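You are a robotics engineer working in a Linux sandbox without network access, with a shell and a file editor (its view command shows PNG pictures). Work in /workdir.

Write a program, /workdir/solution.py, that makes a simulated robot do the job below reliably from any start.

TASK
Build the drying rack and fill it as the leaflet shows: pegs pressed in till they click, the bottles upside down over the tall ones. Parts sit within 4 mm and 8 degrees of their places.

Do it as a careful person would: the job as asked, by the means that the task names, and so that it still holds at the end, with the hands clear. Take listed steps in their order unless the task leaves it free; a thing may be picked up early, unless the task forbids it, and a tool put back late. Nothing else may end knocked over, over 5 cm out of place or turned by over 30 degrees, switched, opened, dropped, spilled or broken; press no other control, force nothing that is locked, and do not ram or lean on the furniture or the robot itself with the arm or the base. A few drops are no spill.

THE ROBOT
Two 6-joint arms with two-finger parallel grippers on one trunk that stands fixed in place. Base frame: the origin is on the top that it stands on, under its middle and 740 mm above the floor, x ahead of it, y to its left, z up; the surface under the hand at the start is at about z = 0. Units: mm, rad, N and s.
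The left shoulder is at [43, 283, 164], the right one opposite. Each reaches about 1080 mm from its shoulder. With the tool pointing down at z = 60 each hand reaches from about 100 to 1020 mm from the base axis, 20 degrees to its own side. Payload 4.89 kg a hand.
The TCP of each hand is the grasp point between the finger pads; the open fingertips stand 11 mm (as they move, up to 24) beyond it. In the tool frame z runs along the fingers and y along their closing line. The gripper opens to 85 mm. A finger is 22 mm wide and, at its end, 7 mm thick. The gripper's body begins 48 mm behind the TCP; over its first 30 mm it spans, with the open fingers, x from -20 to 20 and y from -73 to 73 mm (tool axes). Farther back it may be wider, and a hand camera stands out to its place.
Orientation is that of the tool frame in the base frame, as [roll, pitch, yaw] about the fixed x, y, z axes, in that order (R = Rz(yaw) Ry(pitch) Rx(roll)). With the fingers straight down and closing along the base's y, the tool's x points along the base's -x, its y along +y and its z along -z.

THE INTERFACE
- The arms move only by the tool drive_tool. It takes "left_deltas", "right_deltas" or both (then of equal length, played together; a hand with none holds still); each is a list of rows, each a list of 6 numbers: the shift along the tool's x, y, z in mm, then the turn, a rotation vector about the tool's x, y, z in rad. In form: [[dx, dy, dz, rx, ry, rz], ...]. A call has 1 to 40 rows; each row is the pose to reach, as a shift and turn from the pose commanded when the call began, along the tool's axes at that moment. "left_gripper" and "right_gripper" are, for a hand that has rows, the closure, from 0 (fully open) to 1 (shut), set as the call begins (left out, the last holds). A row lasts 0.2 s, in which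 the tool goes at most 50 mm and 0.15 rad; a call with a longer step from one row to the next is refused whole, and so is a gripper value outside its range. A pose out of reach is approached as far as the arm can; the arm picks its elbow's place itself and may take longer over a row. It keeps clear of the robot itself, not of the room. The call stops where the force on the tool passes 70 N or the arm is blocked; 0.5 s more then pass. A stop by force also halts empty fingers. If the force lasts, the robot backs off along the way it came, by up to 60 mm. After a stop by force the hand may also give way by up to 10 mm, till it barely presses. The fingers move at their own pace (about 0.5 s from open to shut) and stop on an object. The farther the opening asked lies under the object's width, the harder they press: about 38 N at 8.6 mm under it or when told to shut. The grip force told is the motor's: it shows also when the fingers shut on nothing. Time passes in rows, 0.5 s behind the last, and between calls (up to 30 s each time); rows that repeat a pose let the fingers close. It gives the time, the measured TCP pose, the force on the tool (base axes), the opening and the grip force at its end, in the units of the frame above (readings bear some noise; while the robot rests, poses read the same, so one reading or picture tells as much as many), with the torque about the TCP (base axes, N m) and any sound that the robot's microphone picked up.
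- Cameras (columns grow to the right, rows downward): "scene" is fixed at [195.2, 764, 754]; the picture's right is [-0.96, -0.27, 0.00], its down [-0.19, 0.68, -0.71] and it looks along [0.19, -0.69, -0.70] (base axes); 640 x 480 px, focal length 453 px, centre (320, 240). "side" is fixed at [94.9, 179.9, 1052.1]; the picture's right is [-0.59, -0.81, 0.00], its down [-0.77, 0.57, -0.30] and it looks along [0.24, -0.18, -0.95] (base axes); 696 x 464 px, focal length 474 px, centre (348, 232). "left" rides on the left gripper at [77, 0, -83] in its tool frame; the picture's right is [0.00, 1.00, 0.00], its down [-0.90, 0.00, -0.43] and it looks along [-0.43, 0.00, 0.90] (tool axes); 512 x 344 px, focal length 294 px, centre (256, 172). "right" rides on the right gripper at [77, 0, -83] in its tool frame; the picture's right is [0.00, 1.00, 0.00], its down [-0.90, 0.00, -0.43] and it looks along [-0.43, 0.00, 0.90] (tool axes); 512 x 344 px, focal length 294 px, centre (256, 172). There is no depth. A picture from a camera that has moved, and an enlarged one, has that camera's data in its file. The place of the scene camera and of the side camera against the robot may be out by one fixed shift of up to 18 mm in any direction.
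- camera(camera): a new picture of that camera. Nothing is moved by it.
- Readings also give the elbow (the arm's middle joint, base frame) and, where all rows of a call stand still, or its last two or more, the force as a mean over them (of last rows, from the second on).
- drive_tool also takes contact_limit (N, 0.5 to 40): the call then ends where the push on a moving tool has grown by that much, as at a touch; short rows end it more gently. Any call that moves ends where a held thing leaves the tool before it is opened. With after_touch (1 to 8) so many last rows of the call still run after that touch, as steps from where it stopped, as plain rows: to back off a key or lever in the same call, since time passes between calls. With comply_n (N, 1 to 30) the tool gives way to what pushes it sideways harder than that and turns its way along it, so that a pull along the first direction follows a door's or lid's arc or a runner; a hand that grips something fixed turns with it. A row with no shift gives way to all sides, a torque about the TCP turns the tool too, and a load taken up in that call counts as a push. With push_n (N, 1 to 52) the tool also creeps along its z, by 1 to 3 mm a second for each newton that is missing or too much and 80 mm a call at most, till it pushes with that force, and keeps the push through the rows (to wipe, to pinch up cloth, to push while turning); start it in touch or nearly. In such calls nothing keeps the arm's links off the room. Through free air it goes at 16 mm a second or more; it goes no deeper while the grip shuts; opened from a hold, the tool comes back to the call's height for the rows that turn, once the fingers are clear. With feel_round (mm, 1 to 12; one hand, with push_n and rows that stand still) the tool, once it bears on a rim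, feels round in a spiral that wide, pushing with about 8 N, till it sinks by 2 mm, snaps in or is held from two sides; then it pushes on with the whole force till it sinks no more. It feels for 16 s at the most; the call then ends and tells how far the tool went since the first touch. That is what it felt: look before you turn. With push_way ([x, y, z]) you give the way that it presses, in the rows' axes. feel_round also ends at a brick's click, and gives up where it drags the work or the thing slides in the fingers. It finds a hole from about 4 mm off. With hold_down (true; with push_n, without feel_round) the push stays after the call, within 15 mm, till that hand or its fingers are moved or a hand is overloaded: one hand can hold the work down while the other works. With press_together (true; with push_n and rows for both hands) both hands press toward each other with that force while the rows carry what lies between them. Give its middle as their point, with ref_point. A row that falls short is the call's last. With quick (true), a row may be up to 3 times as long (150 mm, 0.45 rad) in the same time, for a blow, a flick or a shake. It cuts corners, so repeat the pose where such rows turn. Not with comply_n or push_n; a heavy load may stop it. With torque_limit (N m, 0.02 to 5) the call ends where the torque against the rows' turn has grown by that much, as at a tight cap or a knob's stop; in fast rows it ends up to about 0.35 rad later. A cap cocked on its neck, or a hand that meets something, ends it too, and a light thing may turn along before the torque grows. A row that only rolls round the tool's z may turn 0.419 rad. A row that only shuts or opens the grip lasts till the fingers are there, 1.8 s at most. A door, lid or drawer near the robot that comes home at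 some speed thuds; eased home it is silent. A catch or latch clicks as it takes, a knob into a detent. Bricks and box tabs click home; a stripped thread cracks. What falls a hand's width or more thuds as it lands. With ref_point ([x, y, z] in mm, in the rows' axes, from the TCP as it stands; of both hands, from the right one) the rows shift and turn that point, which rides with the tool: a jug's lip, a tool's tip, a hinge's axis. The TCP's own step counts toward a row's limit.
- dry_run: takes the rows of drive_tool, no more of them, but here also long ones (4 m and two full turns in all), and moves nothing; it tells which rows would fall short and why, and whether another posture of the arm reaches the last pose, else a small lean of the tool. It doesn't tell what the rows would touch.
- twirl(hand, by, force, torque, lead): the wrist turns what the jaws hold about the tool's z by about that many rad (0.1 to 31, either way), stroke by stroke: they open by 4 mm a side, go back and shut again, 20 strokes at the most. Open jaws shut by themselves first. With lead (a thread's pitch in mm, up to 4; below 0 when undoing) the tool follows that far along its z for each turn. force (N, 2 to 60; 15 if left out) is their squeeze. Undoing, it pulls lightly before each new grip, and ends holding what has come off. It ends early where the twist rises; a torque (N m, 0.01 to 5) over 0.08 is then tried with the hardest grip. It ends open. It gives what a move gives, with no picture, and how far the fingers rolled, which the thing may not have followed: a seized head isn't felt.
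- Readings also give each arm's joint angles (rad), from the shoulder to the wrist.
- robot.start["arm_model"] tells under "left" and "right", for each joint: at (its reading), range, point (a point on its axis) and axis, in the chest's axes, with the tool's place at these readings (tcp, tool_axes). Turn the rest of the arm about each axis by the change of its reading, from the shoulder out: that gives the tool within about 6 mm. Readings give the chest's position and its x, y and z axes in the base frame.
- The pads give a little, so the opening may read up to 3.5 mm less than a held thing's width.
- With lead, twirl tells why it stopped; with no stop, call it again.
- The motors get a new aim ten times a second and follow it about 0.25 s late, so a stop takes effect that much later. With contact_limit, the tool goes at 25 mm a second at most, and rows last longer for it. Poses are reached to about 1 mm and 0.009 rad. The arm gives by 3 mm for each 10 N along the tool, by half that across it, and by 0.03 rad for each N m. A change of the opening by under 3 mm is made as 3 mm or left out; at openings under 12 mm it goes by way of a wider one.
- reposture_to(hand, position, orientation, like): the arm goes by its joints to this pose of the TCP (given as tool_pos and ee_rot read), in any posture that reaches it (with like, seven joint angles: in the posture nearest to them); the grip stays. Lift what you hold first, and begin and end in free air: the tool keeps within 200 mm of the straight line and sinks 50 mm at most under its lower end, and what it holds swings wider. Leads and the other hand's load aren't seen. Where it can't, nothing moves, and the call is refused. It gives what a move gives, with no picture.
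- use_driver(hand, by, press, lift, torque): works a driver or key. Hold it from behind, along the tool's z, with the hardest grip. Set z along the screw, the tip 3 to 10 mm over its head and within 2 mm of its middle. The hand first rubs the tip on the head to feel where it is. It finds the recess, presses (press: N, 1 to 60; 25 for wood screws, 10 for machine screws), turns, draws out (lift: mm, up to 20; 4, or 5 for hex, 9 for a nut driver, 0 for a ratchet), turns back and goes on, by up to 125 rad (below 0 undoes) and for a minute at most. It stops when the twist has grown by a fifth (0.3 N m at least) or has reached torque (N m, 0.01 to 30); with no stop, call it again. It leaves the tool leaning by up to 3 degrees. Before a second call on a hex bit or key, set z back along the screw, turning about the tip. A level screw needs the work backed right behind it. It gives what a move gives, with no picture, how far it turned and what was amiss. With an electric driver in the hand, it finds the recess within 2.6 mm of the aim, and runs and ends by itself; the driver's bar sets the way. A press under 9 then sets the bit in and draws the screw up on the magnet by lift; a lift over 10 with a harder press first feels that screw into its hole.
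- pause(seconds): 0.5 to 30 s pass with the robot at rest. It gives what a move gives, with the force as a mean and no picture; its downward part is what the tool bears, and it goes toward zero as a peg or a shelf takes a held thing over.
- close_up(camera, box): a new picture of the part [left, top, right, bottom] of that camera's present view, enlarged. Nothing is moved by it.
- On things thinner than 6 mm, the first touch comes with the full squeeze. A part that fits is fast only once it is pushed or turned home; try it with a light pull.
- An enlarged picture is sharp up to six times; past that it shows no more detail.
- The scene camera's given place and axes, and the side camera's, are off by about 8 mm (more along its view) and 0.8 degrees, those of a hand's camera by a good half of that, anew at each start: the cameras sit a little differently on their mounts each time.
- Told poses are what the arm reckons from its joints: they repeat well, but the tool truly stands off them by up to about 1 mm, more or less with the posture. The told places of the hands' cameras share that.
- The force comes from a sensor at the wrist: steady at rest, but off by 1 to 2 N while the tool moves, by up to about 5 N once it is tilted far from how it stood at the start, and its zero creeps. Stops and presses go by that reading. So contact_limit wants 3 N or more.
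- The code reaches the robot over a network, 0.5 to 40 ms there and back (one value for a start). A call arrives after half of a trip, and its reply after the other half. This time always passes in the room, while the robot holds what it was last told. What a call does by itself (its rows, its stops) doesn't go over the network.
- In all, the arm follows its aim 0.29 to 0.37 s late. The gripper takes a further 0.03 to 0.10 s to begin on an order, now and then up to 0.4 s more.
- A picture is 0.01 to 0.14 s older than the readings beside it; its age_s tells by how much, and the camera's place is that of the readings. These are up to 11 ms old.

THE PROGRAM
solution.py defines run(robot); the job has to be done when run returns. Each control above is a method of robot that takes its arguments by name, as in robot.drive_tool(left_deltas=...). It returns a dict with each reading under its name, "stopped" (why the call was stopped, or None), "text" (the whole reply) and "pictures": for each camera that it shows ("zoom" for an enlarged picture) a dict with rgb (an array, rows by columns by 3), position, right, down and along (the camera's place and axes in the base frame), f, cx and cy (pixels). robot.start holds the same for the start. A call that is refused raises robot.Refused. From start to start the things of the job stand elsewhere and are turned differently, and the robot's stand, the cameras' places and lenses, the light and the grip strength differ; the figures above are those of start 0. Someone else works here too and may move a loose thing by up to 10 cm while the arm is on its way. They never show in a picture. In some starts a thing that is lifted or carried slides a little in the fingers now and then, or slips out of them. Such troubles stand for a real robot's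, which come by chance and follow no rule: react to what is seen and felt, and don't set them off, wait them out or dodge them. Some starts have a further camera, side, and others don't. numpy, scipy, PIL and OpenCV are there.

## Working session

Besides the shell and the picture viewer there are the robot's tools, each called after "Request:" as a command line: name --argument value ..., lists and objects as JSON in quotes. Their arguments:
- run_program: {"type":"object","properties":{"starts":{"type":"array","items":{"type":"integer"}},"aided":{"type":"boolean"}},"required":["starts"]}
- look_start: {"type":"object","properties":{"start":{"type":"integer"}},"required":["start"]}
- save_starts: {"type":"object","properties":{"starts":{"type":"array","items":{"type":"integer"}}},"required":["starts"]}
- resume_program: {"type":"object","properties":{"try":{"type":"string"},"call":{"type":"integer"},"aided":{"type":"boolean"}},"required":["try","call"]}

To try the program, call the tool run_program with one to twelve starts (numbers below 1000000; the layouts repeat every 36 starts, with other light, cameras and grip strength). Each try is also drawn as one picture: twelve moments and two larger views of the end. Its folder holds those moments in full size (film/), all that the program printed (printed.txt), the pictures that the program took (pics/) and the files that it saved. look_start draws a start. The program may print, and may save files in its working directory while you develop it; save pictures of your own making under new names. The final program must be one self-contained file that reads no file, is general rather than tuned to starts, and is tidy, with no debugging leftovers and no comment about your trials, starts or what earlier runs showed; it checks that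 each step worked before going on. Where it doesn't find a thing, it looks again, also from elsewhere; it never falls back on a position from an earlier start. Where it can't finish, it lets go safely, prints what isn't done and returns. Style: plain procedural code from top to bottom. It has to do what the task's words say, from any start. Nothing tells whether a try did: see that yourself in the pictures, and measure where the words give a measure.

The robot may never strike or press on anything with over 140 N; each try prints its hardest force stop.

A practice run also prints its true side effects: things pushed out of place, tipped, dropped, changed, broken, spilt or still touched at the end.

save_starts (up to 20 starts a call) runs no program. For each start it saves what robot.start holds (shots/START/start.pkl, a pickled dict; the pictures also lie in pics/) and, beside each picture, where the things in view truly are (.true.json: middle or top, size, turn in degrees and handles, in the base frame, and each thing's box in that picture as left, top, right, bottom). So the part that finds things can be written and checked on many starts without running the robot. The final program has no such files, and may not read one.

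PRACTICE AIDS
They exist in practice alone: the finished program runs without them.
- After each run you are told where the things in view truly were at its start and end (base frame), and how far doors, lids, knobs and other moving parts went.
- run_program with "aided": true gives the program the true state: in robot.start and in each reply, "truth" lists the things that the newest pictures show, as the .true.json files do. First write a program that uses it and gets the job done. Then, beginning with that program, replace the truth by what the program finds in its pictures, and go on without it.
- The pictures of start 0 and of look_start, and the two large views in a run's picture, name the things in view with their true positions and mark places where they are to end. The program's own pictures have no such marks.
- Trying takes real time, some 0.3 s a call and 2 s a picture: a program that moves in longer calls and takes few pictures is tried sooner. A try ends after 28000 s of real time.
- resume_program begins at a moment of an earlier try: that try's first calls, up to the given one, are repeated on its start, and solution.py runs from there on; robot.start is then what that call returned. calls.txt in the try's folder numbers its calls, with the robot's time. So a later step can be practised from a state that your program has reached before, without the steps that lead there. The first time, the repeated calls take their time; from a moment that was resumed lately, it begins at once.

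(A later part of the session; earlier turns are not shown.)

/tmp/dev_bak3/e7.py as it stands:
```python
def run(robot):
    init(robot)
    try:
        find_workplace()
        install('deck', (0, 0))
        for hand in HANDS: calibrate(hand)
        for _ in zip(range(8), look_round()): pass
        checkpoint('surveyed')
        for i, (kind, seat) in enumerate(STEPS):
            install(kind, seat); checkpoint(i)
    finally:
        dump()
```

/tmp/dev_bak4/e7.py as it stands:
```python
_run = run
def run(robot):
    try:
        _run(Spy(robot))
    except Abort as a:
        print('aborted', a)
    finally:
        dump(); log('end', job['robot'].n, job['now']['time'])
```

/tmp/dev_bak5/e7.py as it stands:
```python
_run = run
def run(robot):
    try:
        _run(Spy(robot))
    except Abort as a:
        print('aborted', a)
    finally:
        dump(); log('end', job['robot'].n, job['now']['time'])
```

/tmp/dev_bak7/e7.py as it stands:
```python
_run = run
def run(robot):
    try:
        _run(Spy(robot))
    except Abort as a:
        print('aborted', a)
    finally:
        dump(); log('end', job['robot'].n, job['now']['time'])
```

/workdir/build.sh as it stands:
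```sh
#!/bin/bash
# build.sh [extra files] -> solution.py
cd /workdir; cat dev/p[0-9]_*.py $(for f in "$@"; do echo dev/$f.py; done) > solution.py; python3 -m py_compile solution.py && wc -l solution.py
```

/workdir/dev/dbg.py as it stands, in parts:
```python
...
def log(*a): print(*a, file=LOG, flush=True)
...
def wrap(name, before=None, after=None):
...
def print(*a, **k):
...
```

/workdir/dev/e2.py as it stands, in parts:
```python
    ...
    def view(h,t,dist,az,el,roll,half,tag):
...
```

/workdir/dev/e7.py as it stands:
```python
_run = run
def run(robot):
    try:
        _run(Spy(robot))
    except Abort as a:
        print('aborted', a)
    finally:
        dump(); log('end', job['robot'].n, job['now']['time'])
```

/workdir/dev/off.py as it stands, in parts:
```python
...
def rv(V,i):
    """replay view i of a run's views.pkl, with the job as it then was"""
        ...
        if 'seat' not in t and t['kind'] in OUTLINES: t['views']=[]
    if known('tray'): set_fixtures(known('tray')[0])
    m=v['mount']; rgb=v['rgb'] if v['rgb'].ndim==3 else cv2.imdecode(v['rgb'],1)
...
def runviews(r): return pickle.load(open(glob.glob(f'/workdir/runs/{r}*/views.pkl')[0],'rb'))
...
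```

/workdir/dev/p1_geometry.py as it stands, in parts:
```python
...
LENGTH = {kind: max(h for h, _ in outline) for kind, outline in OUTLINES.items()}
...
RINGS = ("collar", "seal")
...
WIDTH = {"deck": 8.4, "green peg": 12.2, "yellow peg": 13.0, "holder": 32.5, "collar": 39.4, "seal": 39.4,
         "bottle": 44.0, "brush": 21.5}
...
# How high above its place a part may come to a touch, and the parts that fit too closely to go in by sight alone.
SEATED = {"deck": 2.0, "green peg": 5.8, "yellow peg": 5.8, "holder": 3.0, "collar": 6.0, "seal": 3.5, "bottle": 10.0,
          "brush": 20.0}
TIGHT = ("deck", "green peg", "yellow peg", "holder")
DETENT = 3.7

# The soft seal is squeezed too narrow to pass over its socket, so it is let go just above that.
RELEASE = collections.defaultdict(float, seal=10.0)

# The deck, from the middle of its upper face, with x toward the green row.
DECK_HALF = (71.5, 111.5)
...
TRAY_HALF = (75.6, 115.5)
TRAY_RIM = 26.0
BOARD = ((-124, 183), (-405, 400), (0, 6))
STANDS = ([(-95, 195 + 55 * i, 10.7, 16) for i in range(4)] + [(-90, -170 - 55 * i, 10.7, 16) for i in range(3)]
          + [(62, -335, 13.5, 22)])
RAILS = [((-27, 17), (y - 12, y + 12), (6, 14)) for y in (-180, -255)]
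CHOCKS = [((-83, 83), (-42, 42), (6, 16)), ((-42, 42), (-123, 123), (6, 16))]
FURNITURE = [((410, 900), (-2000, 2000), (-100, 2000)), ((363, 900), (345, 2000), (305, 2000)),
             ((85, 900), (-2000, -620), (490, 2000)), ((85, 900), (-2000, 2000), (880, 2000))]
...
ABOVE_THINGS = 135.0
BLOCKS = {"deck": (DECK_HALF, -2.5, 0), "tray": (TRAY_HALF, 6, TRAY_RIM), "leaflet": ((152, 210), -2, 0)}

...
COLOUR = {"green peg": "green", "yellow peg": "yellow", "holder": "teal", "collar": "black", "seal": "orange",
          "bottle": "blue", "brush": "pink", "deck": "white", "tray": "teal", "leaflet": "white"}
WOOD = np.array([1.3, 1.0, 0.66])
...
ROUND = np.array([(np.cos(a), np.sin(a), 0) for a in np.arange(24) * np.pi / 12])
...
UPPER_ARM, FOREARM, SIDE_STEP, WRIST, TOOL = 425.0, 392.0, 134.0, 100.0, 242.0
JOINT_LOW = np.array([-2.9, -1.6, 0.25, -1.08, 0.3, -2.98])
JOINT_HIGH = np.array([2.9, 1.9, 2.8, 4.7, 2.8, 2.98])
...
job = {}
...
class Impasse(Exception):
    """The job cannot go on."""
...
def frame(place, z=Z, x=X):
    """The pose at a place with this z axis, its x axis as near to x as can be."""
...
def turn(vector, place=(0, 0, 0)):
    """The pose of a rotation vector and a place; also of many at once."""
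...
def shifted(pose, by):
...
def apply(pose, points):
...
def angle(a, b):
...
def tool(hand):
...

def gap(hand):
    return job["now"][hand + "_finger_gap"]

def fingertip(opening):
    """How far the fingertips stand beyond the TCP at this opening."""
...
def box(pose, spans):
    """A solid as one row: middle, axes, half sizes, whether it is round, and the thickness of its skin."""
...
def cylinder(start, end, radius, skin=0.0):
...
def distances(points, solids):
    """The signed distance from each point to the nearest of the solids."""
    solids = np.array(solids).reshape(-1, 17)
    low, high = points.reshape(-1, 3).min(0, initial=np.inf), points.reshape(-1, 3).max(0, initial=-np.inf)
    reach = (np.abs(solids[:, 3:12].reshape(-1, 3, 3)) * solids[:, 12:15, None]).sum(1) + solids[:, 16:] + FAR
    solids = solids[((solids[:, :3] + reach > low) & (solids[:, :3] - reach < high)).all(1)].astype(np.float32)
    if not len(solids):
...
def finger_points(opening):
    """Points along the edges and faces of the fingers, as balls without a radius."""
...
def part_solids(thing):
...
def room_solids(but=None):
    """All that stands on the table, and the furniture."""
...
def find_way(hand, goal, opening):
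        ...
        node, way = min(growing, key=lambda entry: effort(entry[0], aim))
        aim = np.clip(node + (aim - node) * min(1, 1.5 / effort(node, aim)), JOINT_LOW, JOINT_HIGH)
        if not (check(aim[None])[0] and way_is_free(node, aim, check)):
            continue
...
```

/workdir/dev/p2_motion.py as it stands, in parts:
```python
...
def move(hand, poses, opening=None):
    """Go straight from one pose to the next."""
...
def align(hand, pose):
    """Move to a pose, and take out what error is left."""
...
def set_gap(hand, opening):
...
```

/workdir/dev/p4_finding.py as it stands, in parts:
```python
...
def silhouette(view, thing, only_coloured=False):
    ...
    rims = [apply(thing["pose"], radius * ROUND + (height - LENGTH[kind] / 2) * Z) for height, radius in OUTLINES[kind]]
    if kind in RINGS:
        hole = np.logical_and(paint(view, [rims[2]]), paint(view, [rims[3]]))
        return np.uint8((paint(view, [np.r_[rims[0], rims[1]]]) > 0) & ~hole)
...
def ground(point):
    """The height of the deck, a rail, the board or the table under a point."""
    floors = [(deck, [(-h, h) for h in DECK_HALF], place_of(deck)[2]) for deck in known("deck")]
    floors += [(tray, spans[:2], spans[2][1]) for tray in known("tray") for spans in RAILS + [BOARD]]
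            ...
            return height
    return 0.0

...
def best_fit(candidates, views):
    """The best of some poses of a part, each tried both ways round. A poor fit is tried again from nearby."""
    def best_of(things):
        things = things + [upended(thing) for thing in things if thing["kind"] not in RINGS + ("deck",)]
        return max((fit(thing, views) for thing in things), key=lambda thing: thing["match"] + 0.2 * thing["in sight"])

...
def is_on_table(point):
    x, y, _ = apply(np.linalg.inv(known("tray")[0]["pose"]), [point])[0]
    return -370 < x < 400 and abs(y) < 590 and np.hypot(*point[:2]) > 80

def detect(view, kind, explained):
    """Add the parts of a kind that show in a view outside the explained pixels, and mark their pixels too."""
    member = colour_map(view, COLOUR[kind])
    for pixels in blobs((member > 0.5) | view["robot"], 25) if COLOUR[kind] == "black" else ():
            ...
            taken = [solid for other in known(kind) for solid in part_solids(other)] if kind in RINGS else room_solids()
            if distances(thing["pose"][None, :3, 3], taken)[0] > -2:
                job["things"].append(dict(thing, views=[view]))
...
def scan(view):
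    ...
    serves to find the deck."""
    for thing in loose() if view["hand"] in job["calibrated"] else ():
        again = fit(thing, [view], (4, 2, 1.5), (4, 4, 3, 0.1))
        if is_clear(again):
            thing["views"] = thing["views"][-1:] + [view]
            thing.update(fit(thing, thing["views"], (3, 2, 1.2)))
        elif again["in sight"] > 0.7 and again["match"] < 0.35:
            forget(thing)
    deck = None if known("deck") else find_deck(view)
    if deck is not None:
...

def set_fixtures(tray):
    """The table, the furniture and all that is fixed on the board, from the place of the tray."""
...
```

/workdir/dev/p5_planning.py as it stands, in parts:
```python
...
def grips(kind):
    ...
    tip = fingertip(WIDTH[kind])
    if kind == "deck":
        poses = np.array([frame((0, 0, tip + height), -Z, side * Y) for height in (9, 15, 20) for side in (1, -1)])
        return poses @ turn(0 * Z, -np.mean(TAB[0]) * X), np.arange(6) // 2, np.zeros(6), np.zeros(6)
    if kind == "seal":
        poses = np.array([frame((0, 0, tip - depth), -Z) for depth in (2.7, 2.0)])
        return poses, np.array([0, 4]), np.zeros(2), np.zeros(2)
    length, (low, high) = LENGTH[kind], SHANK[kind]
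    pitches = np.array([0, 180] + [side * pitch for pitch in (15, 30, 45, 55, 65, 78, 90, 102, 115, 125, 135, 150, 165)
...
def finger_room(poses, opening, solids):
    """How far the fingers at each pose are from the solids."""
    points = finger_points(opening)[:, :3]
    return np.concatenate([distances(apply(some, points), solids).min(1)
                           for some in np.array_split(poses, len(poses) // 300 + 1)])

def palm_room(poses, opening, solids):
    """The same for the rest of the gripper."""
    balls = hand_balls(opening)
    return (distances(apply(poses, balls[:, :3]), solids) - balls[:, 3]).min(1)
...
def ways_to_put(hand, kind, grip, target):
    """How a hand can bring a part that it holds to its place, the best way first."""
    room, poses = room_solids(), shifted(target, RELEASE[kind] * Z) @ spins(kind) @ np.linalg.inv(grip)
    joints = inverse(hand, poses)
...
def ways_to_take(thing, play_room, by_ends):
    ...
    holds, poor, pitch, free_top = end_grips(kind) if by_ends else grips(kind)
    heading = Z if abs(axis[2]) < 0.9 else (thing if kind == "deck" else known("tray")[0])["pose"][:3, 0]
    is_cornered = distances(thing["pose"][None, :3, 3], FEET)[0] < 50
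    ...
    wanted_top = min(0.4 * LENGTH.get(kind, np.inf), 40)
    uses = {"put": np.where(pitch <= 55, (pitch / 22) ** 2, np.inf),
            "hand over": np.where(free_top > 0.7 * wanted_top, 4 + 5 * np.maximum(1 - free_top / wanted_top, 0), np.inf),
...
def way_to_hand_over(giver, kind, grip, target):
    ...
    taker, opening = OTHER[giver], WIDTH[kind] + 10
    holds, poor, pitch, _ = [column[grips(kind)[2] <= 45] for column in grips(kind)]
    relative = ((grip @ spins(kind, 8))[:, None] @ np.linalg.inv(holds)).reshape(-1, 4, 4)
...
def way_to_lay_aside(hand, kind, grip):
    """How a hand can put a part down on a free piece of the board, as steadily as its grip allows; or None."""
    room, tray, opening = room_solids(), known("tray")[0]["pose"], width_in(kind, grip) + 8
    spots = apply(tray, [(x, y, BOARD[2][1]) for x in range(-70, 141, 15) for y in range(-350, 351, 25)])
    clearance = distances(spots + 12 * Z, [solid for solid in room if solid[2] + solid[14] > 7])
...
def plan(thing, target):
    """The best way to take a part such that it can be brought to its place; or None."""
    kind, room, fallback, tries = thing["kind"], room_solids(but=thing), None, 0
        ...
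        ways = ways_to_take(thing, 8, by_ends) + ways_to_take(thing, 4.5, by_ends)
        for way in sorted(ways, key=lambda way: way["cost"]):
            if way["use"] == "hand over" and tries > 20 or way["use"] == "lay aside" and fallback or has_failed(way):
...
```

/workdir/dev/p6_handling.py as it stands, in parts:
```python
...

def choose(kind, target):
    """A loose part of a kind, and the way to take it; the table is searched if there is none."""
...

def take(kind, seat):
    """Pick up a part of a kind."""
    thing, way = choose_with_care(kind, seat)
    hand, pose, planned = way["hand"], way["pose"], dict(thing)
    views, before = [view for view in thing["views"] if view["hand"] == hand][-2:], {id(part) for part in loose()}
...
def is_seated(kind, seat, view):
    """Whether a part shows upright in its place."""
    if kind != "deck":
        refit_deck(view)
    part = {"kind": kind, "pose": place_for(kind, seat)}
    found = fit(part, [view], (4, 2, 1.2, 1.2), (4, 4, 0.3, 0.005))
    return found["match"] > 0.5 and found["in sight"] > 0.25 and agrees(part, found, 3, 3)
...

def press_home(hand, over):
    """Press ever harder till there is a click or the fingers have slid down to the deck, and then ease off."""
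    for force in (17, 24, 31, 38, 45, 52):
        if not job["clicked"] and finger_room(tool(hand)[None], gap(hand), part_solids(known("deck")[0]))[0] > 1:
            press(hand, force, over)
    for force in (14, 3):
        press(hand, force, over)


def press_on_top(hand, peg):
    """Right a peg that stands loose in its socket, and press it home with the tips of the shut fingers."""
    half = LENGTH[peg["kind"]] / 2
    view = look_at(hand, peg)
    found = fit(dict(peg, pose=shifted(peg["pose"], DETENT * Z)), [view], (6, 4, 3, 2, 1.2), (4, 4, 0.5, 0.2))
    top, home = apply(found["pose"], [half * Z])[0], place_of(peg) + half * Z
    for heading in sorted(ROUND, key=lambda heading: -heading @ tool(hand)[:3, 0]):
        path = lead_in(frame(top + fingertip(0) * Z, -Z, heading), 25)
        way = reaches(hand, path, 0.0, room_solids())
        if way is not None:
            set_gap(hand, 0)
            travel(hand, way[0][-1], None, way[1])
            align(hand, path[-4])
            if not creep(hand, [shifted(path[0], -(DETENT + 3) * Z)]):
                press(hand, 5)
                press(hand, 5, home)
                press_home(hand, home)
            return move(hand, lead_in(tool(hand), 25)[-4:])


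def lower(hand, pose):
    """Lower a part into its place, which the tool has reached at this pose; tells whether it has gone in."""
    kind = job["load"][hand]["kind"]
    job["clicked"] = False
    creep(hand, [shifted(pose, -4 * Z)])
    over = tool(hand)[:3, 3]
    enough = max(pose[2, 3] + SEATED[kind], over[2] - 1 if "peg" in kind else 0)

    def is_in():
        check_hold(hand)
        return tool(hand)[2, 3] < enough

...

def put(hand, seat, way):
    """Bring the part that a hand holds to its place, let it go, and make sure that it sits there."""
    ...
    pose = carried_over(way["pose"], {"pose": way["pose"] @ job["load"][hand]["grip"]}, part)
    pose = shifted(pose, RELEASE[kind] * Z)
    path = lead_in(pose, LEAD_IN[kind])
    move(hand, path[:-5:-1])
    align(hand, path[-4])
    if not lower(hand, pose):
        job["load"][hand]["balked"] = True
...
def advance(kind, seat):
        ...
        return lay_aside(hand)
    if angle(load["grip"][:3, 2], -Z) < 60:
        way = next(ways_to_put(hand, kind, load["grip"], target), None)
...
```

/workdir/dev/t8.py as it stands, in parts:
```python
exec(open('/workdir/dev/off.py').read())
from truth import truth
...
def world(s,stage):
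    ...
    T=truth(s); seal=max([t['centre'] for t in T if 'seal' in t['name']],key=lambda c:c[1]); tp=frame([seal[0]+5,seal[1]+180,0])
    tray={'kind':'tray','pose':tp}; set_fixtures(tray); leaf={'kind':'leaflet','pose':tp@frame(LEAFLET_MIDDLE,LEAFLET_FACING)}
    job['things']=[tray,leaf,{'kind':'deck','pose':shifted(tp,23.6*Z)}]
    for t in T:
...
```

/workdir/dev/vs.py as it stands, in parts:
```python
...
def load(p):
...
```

View /workdir/m.png

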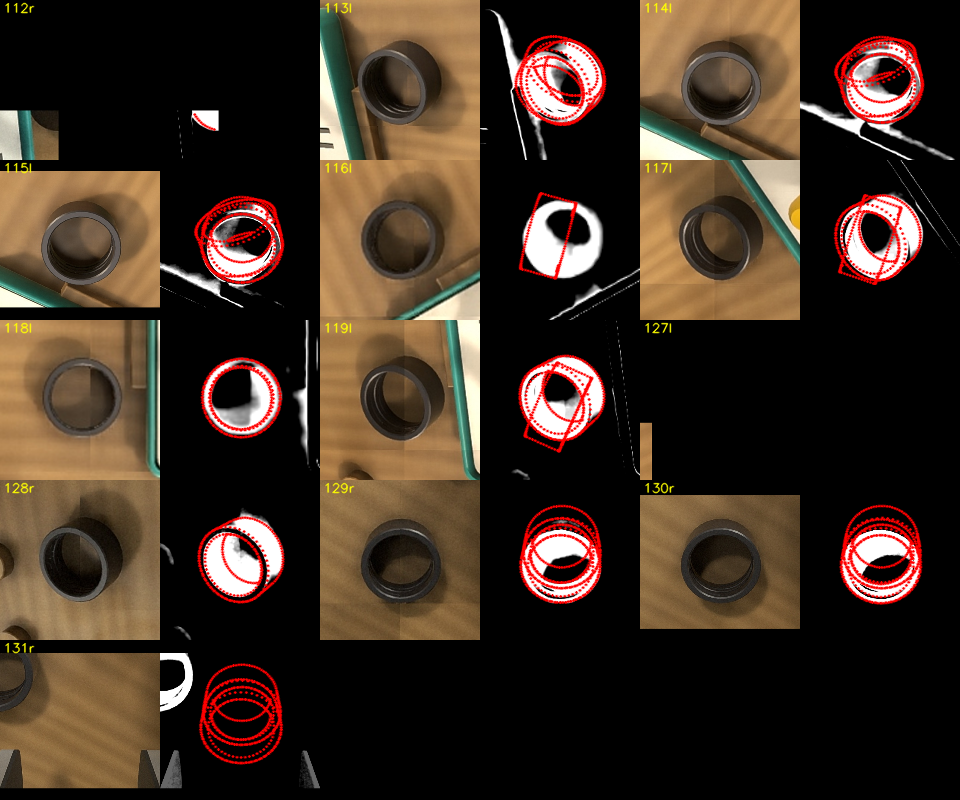

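```bash
cd /workdir && cat > /tmp/ed.py <<'E'
exec(open('/workdir/dev/ed.py').read())
# seal
sub(P1,'''# The soft seal is squeezed too narrow to pass over its socket, so it is let go just above that.
RELEASE = collections.defaultdict(float, seal=10.0)
''','''# By how many degrees the tool may be off the top of a part that it puts in.
MOST_PITCH = {kind: 30 if "peg" in kind else 55 for kind in WIDTH}
''')
sub(P5,'shifted(target, RELEASE[kind] * Z) @ spins(kind)','target @ spins(kind)')
sub(P6,'''    pose = shifted(pose, RELEASE[kind] * Z)
''','')
sub(P6,'''    if kind == "seal":
        return job["now"][hand + "_grip_force"] > 0.7 and gap(hand) < WIDTH[kind] - 6
''','''    """Whether the fingers hold a part. The soft seal is told by its spring alone, as its width gives."""
    if kind == "seal":
        return job["now"][hand + "_grip_force"] > 0.7 and gap(hand) < WIDTH[kind] + 3
''')
# pitch
sub(P5,'np.where(pitch <= 55, (pitch / 22) ** 2, np.inf)','np.where(pitch <= MOST_PITCH[kind], (pitch / 22) ** 2, np.inf)')
sub(P5,'column[grips(kind)[2] <= 45]','column[grips(kind)[2] <= min(MOST_PITCH[kind], 45)]')
sub(P6,'angle(load["grip"][:3, 2], -Z) < 60','angle(load["grip"][:3, 2], -Z) < MOST_PITCH[kind] + 5')
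# elbow
sub(P1,'JOINT_LOW = np.array([-2.9, -1.6, 0.25,','JOINT_LOW = np.array([-2.9, -1.6, 0.45,')
sub(P1,'JOINT_LOW, JOINT_HIGH)\n        if not (check','JOINT_LOW + 0.15, JOINT_HIGH - 0.1)\n        if not (check')
# rings
sub(P4,'''    if kind in RINGS:
        hole =''','''    if only_coloured and kind in RINGS:
        hole =''')
sub(P4,'''            if distances(thing["pose"][None, :3, 3], taken)[0] > -2:''','''            if distances(thing["pose"][None, :3, 3], taken)[0] > LENGTH[kind] / 2 * (kind in RINGS) - 2:''')
# standing pegs
sub(P4,'''        return max((fit(thing, views) for thing in things), key=''','''        things = [thing for thing in things if "peg" not in thing["kind"] or thing["pose"][2, 2] > -0.85]
        return max((fit(thing, views) for thing in things), key=''')
sub(P4,'''    """The best of some poses of a part, each tried both ways round. A poor fit is tried again from nearby."""''',
'''    """The best of some poses of a part, each tried both ways round, though a peg stands on its stud only.

    A poor fit is tried again from nearby.
    """''')
# board
sub(P1,'BOARD = ((-124, 183), (-405, 400), (0, 6))','BOARD = ((-126, 186), (-402, 402), (0, 6))')
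sub(P1,'''"tray": (TRAY_HALF, 6, TRAY_RIM), "leaflet": ((152, 210), -2, 0)}''','''"tray": (TRAY_HALF, 6, TRAY_RIM), "leaflet": ((152, 210), -2, 0),
          "board": ((154, 400), 0, 6)}''')
sub(P1,'''"tray": "teal", "leaflet": "white"}''','''"tray": "teal", "leaflet": "white", "board": None}''')
between(P4,'def set_fixtures(tray):',None,'''def set_fixtures(pose):
    """The table, the furniture and all that is fixed on the board, from the pose of the tray's place on it."""
    job["board"] = pose = shifted(pose, -pose[2, 3] * Z)
    job["fixtures"] = [box(np.eye(4), ((-900, 900), (-2000, 2000), (-100, 0)))]
    job["fixtures"] += [box(pose, spans) for spans in [BOARD] + RAILS + CHOCKS + FURNITURE]
    job["fixtures"] += [cylinder(*apply(pose, [(x, y, 0), (x, y, top)]), radius) for x, y, radius, top in STANDS]


def follow_board(view):
    """The tray has some play on the board, and the board on the table; so the board's own edges are looked for."""
    middle = frame(np.mean(BOARD[0]) * X)
    board = fit({"kind": "board", "pose": job["board"] @ middle}, [view], (6, 4, 2), (2, 2, 0.01, 0.0001))
    if board["match"] > 0.4 and board["in sight"] > 0.15:
        set_fixtures(board["pose"] @ np.linalg.inv(middle))
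''')
sub(P4,'''    for thing in loose() if view["hand"] in job["calibrated"] else ():
        again = fit(thing, [view], (4, 2, 1.5), (4, 4, 3, 0.1))
        if is_clear(again):
            thing["views"] = thing["views"][-1:] + [view]
            thing.update(fit(thing, thing["views"], (3, 2, 1.2)))
        elif again["in sight"] > 0.7 and again["match"] < 0.35:
            forget(thing)
''','''    if view["hand"] in job["calibrated"]:
        follow_board(view)
        for thing in loose():
            again = fit(thing, [view], (4, 2, 1.5), (4, 4, 3, 0.1))
            if is_clear(again):
                thing["views"] = thing["views"][-1:] + [view]
                thing.update(fit(thing, thing["views"], (3, 2, 1.2)))
            elif again["in sight"] > 0.7 and again["match"] < 0.35:
                forget(thing)
''')
sub(P4,'''        detect(view, kind, explained)
''','''        detect(view, kind, explained)
    view["maps"].clear()
''')
between(P4,'    floors = [(deck,','    return 0.0','''    floors = [(deck["pose"], [(-h, h) for h in DECK_HALF], place_of(deck)[2]) for deck in known("deck")]
    floors += [(job["board"], spans[:2], spans[2][1]) for spans in RAILS + [BOARD]]
    for pose, spans, height in floors:
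        if all(low < value < high for value, (low, high) in zip(apply(np.linalg.inv(pose), [point])[0], spans)):
            return height
''')
sub(P4,'np.linalg.inv(known("tray")[0]["pose"]), [point]','np.linalg.inv(job["board"]), [point]')
sub(P6,'''    set_fixtures(tray)
    job["things"] = [tray]''','''    set_fixtures(tray["pose"])
    job["things"] = [tray]''')
sub(P6,'''                set_fixtures(tray)
''','''                set_fixtures(tray["pose"])
''')
sub(P5,'''room, tray, opening = room_solids(), known("tray")[0]["pose"], width_in(kind, grip) + 8
    spots = apply(tray,''','''room, opening = room_solids(), width_in(kind, grip) + 8
    spots = apply(job["board"],''')
sub(P5,'''(thing if kind == "deck" else known("tray")[0])["pose"][:3, 0]''','''(thing["pose"] if kind == "deck" else job["board"])[:3, 0]''')
for f in ('dev/off.py','dev/dbg.py'): sub('/workdir/'+f,"set_fixtures(known('tray')[0])","set_fixtures(known('tray')[0]['pose'])")
E
python3 /tmp/ed.py; grep -n "set_fixtures" dev/t8.py dev/t10.py dev/t11.py; cat > /tmp/a.py <<'E'
exec(open('/workdir/dev/off.py').read())
for r in ('029_start2','029_start7','029_start12'):
    V=runviews(r); B=None; out=[]
    for i in range(20,125):
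        if cv2.imdecode(V[i]['rgb'],1).shape[1]<900 or any(V[i]['load'].values()): continue
        v=rv(V,i)
        if B is not None: set_fixtures(B)
        b0=job['board']; t=time.time(); follow_board(v); B=job['board']
        br=[t['centre'] for t in V[i]['truth'] if 'neck' in t['name']][0]
        if B is not b0: out.append(f"{i}:{B[0,3]:.0f},{B[1,3]:.0f},{np.degrees(np.arctan2(B[1,0],B[0,0])):.1f}|"+','.join(f'{x:.0f}' for x in (apply(B,[(62,-335,0)])[0]-br)[:2]))
        else: out.append('-')
    print(r,' '.join(out))
E
python3 /tmp/a.py
```

```text
dev/t8.py:9:    tray={'kind':'tray','pose':tp}; set_fixtures(tray); leaf={'kind':'leaflet','pose':tp@frame(LEAFLET_MIDDLE,LEAFLET_FACING)}
029_start2 20:323,30,-0.1|2,-0 21:321,30,-0.0|1,-1 22:322,30,0.1|2,0 23:322,31,0.1|3,1 24:321,31,0.1|2,1 25:322,30,-0.1|1,-0 26:320,31,0.0|1,1 27:319,30,0.1|-0,0 28:320,29,-0.0|-0,-1 29:321,31,0.0|1,1 30:320,31,0.0|-0,1 35:319,31,0.1|-0,3 36:319,31,0.0|-0,2 41:320,29,0.0|0,1 42:320,29,-0.0|0,0 - 48:321,29,-0.1|0,0 55:321,29,0.0|1,2 56:322,29,0.2|4,1 - - 67:322,28,0.1|3,0 - 69:322,28,0.2|3,0 72:322,29,-0.0|2,1 - - 77:322,28,-0.0|1,0 - - 82:322,28,-0.0|2,-0 - - 87:322,28,-0.0|2,-0 - - - - 98:321,27,0.0|1,-1 - - 107:321,28,0.0|1,-0 - 113:322,28,-0.2|-0,2 114:322,28,0.1|2,2 116:322,27,-0.0|1,1 117:322,24,0.0|1,-2 118:322,25,0.0|1,-1 119:322,24,0.0|1,-2 120:323,26,0.0|2,-0 121:322,24,0.1|2,-2 122:322,24,0.1|1,-2
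029_start7 20:272,-20,-0.2|1,0 21:270,-21,-0.1|-0,-1 22:270,-21,-0.1|0,-1 23:269,-21,-0.2|-3,-2 24:271,-20,-0.0|1,0 25:272,-20,-0.1|1,-0 26:269,-19,0.1|-0,1 27:269,-20,0.0|-0,0 28:269,-20,-0.1|-1,-1 29:270,-21,0.1|1,-0 30:270,-21,0.1|0,-0 35:269,-18,0.1|-0,2 36:270,-19,-0.2|-1,0 37:268,-19,0.2|-1,1 42:269,-19,0.0|-1,1 43:269,-20,0.2|0,0 44:271,-19,0.0|1,1 45:270,-20,0.1|1,1 51:271,-22,0.0|1,-2 52:269,-21,-0.1|-1,-2 59:269,-21,-0.2|-2,-1 60:269,-20,-0.2|-2,0 61:271,-21,-0.0|0,-1 62:271,-20,0.0|1,-0 68:272,-20,-0.1|1,-0 69:270,-20,0.0|-0,-0 76:275,-19,-0.0|0,2 77:275,-20,-0.2|-1,0 78:276,-21,0.0|1,1 79:276,-20,-0.1|1,0 80:275,-21,0.1|0,1 83:275,-20,-0.0|0,1 84:275,-19,-0.2|-1,1 87:276,-19,-0.1|1,2 88:275,-18,-0.2|-1,3 89:274,-18,-0.2|-2,3 96:275,-21,-0.1|-0,0 97:275,-21,-0.2|-1,0 98:276,-21,-0.1|0,0 - 100:275,-21,-0.1|-1,0 101:275,-21,-0.1|-1,0 102:275,-21,-0.1|-1,0 104:275,-21,-0.0|0,0 105:275,-21,-0.1|1,0 106:276,-22,0.0|2,-1 107:275,-22,-0.1|-0,-1 108:275,-22,-0.1|0,-1 109:275,-19,-0.1|0,1 110:274,-19,-0.0|0,2 111:274,-19,-0.0|0,2 - 114:275,-19,-0.0|1,2 115:275,-19,-0.0|0,1 116:276,-20,-0.1|1,1 117:275,-20,-0.0|0,1 118:275,-20,0.0|1,1 119:275,-20,-0.0|0,1 120:275,-20,-0.0|1,1 121:275,-20,-0.1|0,0 123:275,-20,-0.1|-0,-1 124:275,-19,-0.0|-0,1
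029_start12 20:317,80,-0.3|-5,-0 21:321,79,-0.0|1,-1 22:322,79,-0.0|2,-1 23:323,79,0.2|4,-1 24:321,81,0.1|2,1 25:322,82,-0.3|1,1 26:321,81,-0.2|-0,0 27:319,80,0.2|-0,-0 28:322,79,0.1|2,-1 29:321,79,0.2|2,-1 30:321,79,0.1|2,-1 35:321,82,0.0|1,2 36:321,81,-0.1|-0,1 41:320,82,0.0|-0,2 42:320,81,-0.1|-0,1 - 48:320,79,0.0|0,-1 55:321,79,0.2|2,-0 56:320,78,-0.0|-0,-1 - - 65:322,78,0.2|3,-1 66:323,77,0.2|4,-2 - - - 78:321,77,0.1|2,-1 79:319,77,0.3|1,-1 - - 88:319,77,0.3|2,1 89:319,76,0.2|1,1 94:319,76,0.3|1,1 95:319,74,0.2|1,-1 96:320,75,0.2|3,-1 97:321,75,0.6|5,-0 102:320,75,0.4|3,-0 103:320,75,0.4|3,-0 104:320,76,0.2|2,0 109:320,75,0.2|2,-1 110:319,77,0.2|1,1 111:319,77,0.2|1,1 115:321,77,0.3|3,1 116:320,77,0.1|2,1 117:320,77,0.2|2,1 118:319,77,0.2|1,1 119:318,77,0.2|1,1 123:320,78,0.2|2,2 124:320,78,0.2|2,2
```

```bash
cd /workdir && sed -i 's/set_fixtures(tray)/set_fixtures(tp)/' dev/t8.py && cat > /tmp/ed.py <<'E'
exec(open('/workdir/dev/ed.py').read())
sub(P1,'''    solids = np.array(solids).reshape(-1, 17)
    low, high =''','''    solids = np.array(solids).reshape(-1, 17)
    if points.size > 30000:
        return np.concatenate([distances(some, solids) for some in np.array_split(points, points.size // 15000)])
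    low, high =''')
between(P5,'''    points = finger_points(opening)[:, :3]
    return np.concatenate''','\n\ndef palm_room','''    return distances(apply(poses, finger_points(opening)[:, :3]), solids).min(1)
''')
sub(P1,'''def gap(hand):''','''def force_on(hand):
    return np.array(job["now"][hand + "_contact_force"])


def gap(hand):''')
between(P6,'def press_home(','def put(','''def press_home(hand, over):
    """Press ever harder till there is a click or the fingers slide down the peg, and then ease off."""
    lowest, deck = tool(hand)[2, 3] - DETENT - 5, part_solids(known("deck")[0])
    for force in (17, 24, 31, 38, 45, 52):
        if not job["clicked"] and tool(hand)[2, 3] > lowest and finger_room(tool(hand)[None], gap(hand), deck)[0] > 1:
            press(hand, force, over)
    for force in (14, 3):
        press(hand, force, over)


def press_on_top(hand, peg):
    """Right a peg that stands loose in its socket, and press it home with the tips of the shut fingers."""
    half, views = LENGTH[peg["kind"]] / 2, [look_at(hand, peg)]
    if look_from(hand, place_of(peg), 230, 35, unlike(views)):
        views.append(look_at(hand, peg))
    foot = shifted(peg["pose"], (DETENT - half) * Z)
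    poses = foot @ turn(np.r_[0 * ROUND[:1], 0.25 * ROUND[::4]]) @ frame(half * Z)
    fits = [fit(dict(peg, pose=pose), views, (6, 4, 3, 2, 1.2), (4, 4, 1, 0.2)) for pose in poses]
    found = max(fits, key=lambda thing: thing["match"])
    top, home = apply(found["pose"], [half * Z])[0], place_of(peg) + half * Z
    for heading in sorted(ROUND, key=lambda heading: -heading @ tool(hand)[:3, 0]) if found["match"] > 0.4 else ():
        path = lead_in(frame(top + fingertip(0) * Z, -Z, heading), 25)
        way = reaches(hand, path, 0.0, room_solids())
        if way is not None:
            set_gap(hand, 0)
            travel(hand, way[0][-1], None, way[1])
            align(hand, path[-4])
            if not creep(hand, [shifted(path[0], -(DETENT + 3) * Z)]):
                press(hand, 5)
                press(hand, 5, home)
                press_home(hand, home)
            move(hand, lead_in(tool(hand), 25)[-4:])
            break


def push_in(hand, pose):
    """Press a peg into its socket, which the tool has reached at this pose; tells whether the stud has entered.

    A stud that bears on the rim of the hole is pushed toward its middle, and the tool goes along with that.
    """
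    job["clicked"], unloaded = False, force_on(hand)
    creep(hand, [shifted(pose, -4 * Z)])
    over = touch = tool(hand)[:3, 3]

    def has_entered():
        check_hold(hand)
        return tool(hand)[2, 3] < max(pose[2, 3] + STUD_ENTERED, touch[2] - 1)

    for force in (10, 10, 14):
        press(hand, force, over)
        if has_entered():
            break
        over = over + np.clip(0.5 * (force_on(hand) - unloaded), -1, 1)
    else:
        press(hand, 10, feel_round=2)
        press(hand, 3)
        over = tool(hand)[:3, 3]
        press(hand, 20, over)
        press(hand, 3, over)
    is_beside = tool(hand)[2, 3] < pose[2, 3] + 1 or np.linalg.norm((over - touch)[:2]) > 4.5
    if not job["clicked"] and (is_beside or not has_entered()):
        return False
    press_home(hand, over)
    return True


def lower(hand, pose):
    """Lower a part into its place, which the tool has reached at this pose; tells whether it has gone in."""
    kind = job["load"][hand]["kind"]
    creep(hand, [shifted(pose, -4 * Z)])
    check_hold(hand)
    if kind in TIGHT and tool(hand)[2, 3] > pose[2, 3] + SEATED[kind]:
        press(hand, 10, feel_round=4)
        press(hand, 3)
    return tool(hand)[2, 3] < pose[2, 3] + SEATED[kind]


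''')
sub(P6,'    if not lower(hand, pose):','    if not (push_in if "peg" in kind else lower)(hand, pose):')
between(P1,'SEATED = {','TIGHT =','''SEATED = {"deck": 2.0, "holder": 3.0, "collar": 6.0, "seal": 3.5, "bottle": 10.0, "brush": 20.0}
''')
sub(P1,'DETENT = 3.7\n','''
# How high above its place a peg stands once its stud has entered the hole, and where it rests before the click.
STUD_ENTERED, DETENT = 5.8, 3.7
''')
# deck
sub(P6,'''    if kind != "deck":
        refit_deck(view)
    part = {"kind": kind, "pose": place_for(kind, seat)}
''','''    if kind == "deck":
        deck = {"kind": kind, "pose": place_for(kind, seat)}
        found = fit(deck, [view], (6, 4, 2, 1.2, 1.2), (4, 4, 0.1, 0.001))
        return found["match"] > 0.62 and found["in sight"] > 0.25 and agrees(deck, found, 8, 3)
    refit_deck(view)
    part = {"kind": kind, "pose": place_for(kind, seat)}
''')
between(P6,'def choose(kind','def take(','''def way_to_clear(thing, target):
    """A loose part that keeps the hands from another, and the way to take it away; or None."""
    def distance(other):
        return np.linalg.norm(place_of(other) - place_of(thing))

    kept, neighbours = job["things"], sorted((other for other in loose() if 0 < distance(other) < 170), key=distance)
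    for count, other in enumerate(neighbours, 1):
        forget(other)
        if plan(thing, target) is not None:
            job["things"] = kept
            ways = ((obstacle, plan(obstacle, None)) for obstacle in neighbours[:count][::-1])
            return next((entry for entry in ways if entry[1] is not None), None)
    job["things"] = kept
    return None


def choose(kind, target):
    """A loose part of a kind, or else one that is in its way, and how to take it. The table is searched if need be."""
    for count, _ in enumerate(itertools.chain([None], look_round())):
        parts, last_resort = in_the_way(kind, target) or loose(kind), None
        for thing in sorted(parts, key=lambda thing: np.linalg.norm(place_of(thing) - target[:3, 3])):
            settle(thing)
            way = plan(thing, target)
            if way is not None and way["use"] != "lay aside":
                return thing, way
            last_resort = last_resort or way and (thing, way)
        for thing in parts if count else ():
            last_resort = last_resort or way_to_clear(thing, target)
        if last_resort:
            return last_resort
        job["tried"] = []
        for thing in parts:
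            forget(thing)
            job["lost"] = place_of(thing)
    raise Impasse(f"no {kind} was found that can be taken")


def choose_with_care(kind, seat):
    """The same, after the hand that is to take the part has had a close look at it."""
    thing, way = choose(kind, place_for(kind, seat))
    for _ in range(4):
        seen, hand = thing, way["hand"]
        if hand not in job["calibrated"]:
            calibrate(hand)
        if kind == "deck":
            measure_tray(hand)
        look_closely(hand, thing)
        if not any(part is seen for part in loose()):
            lose(seen, "is no longer where it was")
        thing, way = choose(kind, place_for(kind, seat))
        if thing is seen and way["hand"] == hand:
            break
    return thing, way


''')
sub(P6,'''    """Pick up a part of a kind."""
    thing, way = choose_with_care(kind, seat)
    hand, pose, planned =''','''    """Pick up the part that is needed next."""
    thing, way = choose_with_care(needed, seat)
    kind, hand, pose, planned = thing["kind"],''')
sub(P6,'def take(kind, seat):','def take(needed, seat):')
sub(P5,'''    """The best way to take a part such that it can be brought to its place; or None."""''','''    """The best way to take a part such that it can be brought to its target, or else laid aside; or None."""''')
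sub(P5,'''        for way in sorted(ways, key=lambda way: way["cost"]):''','''        ways = [way for way in ways if target is not None or way["use"] == "lay aside"]
        for way in sorted(ways, key=lambda way: way["cost"]):''')
E
python3 /tmp/ed.py; cat > /tmp/a.py <<'E'
exec(open('/workdir/dev/off.py').read())
import resource
V=runviews('029_start19'); v=rv(V,130); scan(v)
t=loose('seal')[0]; settle(t); tg=place_for('seal',(-42,-81)); t0=time.time()
print(plan(t,tg)); o,w=way_to_clear(t,tg); print(o['kind'],place_of(o),w['hand'],w['use'],angle(w['pose'][:3,2],-Z),time.time()-t0)
forget(o); job['load'][w['hand']]={'kind':o['kind'],'grip':w['grip']}; a=way_to_lay_aside(w['hand'],o['kind'],w['grip']); print((a['pose']@w['grip']).round(1))
print(resource.getrusage(0).ru_maxrss/1e3)
E
python3 /tmp/a.py; /usr/bin/time -v python3 dev/t8.py "[0,2,7,9,33]" 2>&1 | grep -v "^\s[A-LN-Z]" | cut -c1-250 | head -30
```

```text
None
bottle [ 323.87 -332.87   63.95] right lay aside 2.0050112184094444 2.854792594909668
[[  1.    0.    0.  379.6]
 [  0.   -1.    0.  228.2]
 [  0.    0.   -1.   62. ]
 [  0.    0.    0.    1. ]]
219.256
bash: line 265: /usr/bin/time: No such file or directory
```

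```bash
cd /workdir && echo "import resource; print('MB',resource.getrusage(0).ru_maxrss/1e3)" >> dev/t8.py && time python3 dev/t8.py "[0,2,7,9,33]" 2>&1 | cut -c1-330 | head -30; cat dev/t8.py
```

```text
[ 430.37 -412.34  348.96] {'green peg': 4557, 'yellow peg': 4172, 'holder': 4978, 'collar': 2382, 'seal': 2, 'bottle': 2791, 'brush': 865}
0 gre rp0 2.7s; gre rp0 2.4s; gre rp0; yel rh25P 3.0s; yel ll35; yel lh35 1.5s; hol lp0P 2.7s; col lp15; col lp0; sea rp0; sea rp0; bot rh0 2.4s; bot rh0 1.8s; bot rh0; bru rp0
2 gre rp0 2.7s; gre rp0 2.5s; gre rp0 1.6s; yel lh45 3.2s; yel lh35; yel ll25; hol rp15 2.1s; col rp0; col lp0; sea rp0; sea rp0; bot lh0 1.9s; bot rh12 2.4s; bot rh0; bru rp0
7 gre rp0 2.7s; gre lp0P 2.7s; gre rp15 2.7s; yel lh35 1.8s; yel rh0P; yel rh0P; hol rp15 3.4s; col rp0P; col lp0; sea rp0; sea lp0; bot rh0 1.9s; bot rh0 1.7s; bot rh0 1.9s; bru rp0
9 gre rp0 2.6s; gre rp0 2.4s; gre rp0; yel rl25P 2.1s; yel NONE [203.  361.   12.5]; yel lh12; hol lh0P 1.6s; col rp0; col lp0; sea rp0; sea rp0; bot lh0 1.8s; bot rh0 1.6s; bot rh15; bru rp0
33 gre rp0 2.6s; gre rp0 2.4s; gre rp0; yel lh45 1.6s; yel ll45; yel ll40t 5.4s; hol rp0 2.7s; col lp15; col rp0P; sea rp0; sea rp0; bot lh0 1.8s; bot rh0; bot rh0; bru rp0
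MB 279.96
exec(open('/workdir/dev/off.py').read())
from truth import truth
SIGN=int(sys.argv[2]) if len(sys.argv)>2 else 1
def world(s,stage):
    reset(); job['now']={}
    for h in HANDS:
        T=forward(h,PARKED[0])[0]; job['now'].update({h+'_tool_pos':T[:3,3],h+'_ee_rot':Rotation.from_matrix(T[:3,:3]).as_euler('xyz'),h+'_joint angles':np.insert(PARKED[0],2,0),h+'_finger_gap':85.})
    T=truth(s); seal=max([t['centre'] for t in T if 'seal' in t['name']],key=lambda c:c[1]); tp=frame([seal[0]+5,seal[1]+180,0])
    tray={'kind':'tray','pose':tp}; set_fixtures(tp); leaf={'kind':'leaflet','pose':tp@frame(LEAFLET_MIDDLE,LEAFLET_FACING)}
    job['things']=[tray,leaf,{'kind':'deck','pose':shifted(tp,23.6*Z)}]
    for t in T:
        kind=next((k for k in ('holder','bottle','collar','seal','brush','green peg','yellow peg') if k in t['name']),None)
        if kind is None: continue
        lying=t['tilt']>45; y=np.radians(t['yaw'])
        ax=np.array([-np.sin(y),np.cos(y),0])*SIGN if lying else (-Z if kind=='bottle' else Z)
        job['things'].append({'kind':kind,'pose':frame(np.array(t['centre'])+(0.5*Z if lying else 0),ax),'views':[]})
    return tp
def tgt(kind,deck,i):
    xy={'green peg':GREEN_SOCKETS,'yellow peg':YELLOW_SOCKETS,'holder':[HOLDER_SEAT],'collar':YELLOW_SOCKETS[:2],'seal':YELLOW_SOCKETS[2:],'bottle':GREEN_SOCKETS,'brush':[HOLDER_SEAT]}[kind][i]
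    return deck@frame(list(xy)+[LENGTH[kind]/2+(3 if kind=='brush' else 0)])
if __name__=='__main__':
  print(forward('right',PARKED[0])[0][:3,3],{k:len(grips(k)[0]) for k in OUTLINES})
  for s in eval(sys.argv[1]):
    world(s,0); deck=known('deck')[0]['pose']; out=[]
    for kind in ('green peg','yellow peg','holder','collar','seal','bottle','brush'):
        for i,t in enumerate(known(kind)):
            t0=time.time(); w=plan(t,tgt(kind,deck,i)); dt=time.time()-t0
            if w is None: out.append(f'{kind[:3]} NONE {place_of(t)}')
            else:
                lean=angle(w['pose'][:3,2],-Z); m=w.get('meeting')
                out.append(f"{kind[:3]} {w['hand'][0]}{w['use'][0]}{lean:.0f}"+(f"/{angle(m['grip'][:3,2],-Z):.0f}" if m else '')+('t' if w['opening']<WIDTH[kind]+6 else '')+('' if np.allclose(w['parked'],PARKED[0]) else 'P')+(f' {dt:.1f}s' if dt>1.5 else ''))
            forget(t); job['things'].append({'kind':kind,'pose':tgt(kind,deck,i)})
    print(s,'; '.join(out),flush=True)
import resource; print('MB',resource.getrusage(0).ru_maxrss/1e3)
real	1m45.925s
user	1m45.589s
sys	0m0.478s
```

```bash
cd /workdir && python3 - <<'E'
exec(open('/workdir/dev/ed.py').read())
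sub('/workdir/dev/e7.py',"log('end', job['robot'].n, job['now']['time'])","import resource; log('end', job['robot'].n, job['now']['time'], 'MB', resource.getrusage(0).ru_maxrss / 1e3, 'cpu', time.process_time())")
sub('/workdir/dev/e7.py',"_run = run","wrap('push_in', before=lambda h, pose: log('   aim', pose[:3, 3], tool(h)[:3, 3], force_on(h)))\nTROUBLES[1] = 20\n_run = run")
E
./build.sh dbg e7; (for i in $(seq 1 200); do free -m | awk 'NR==2{print $3}' >> /tmp/mem.txt; sleep 15; done) > /dev/null 2>&1 &
```

```text
2108 solution.py
```

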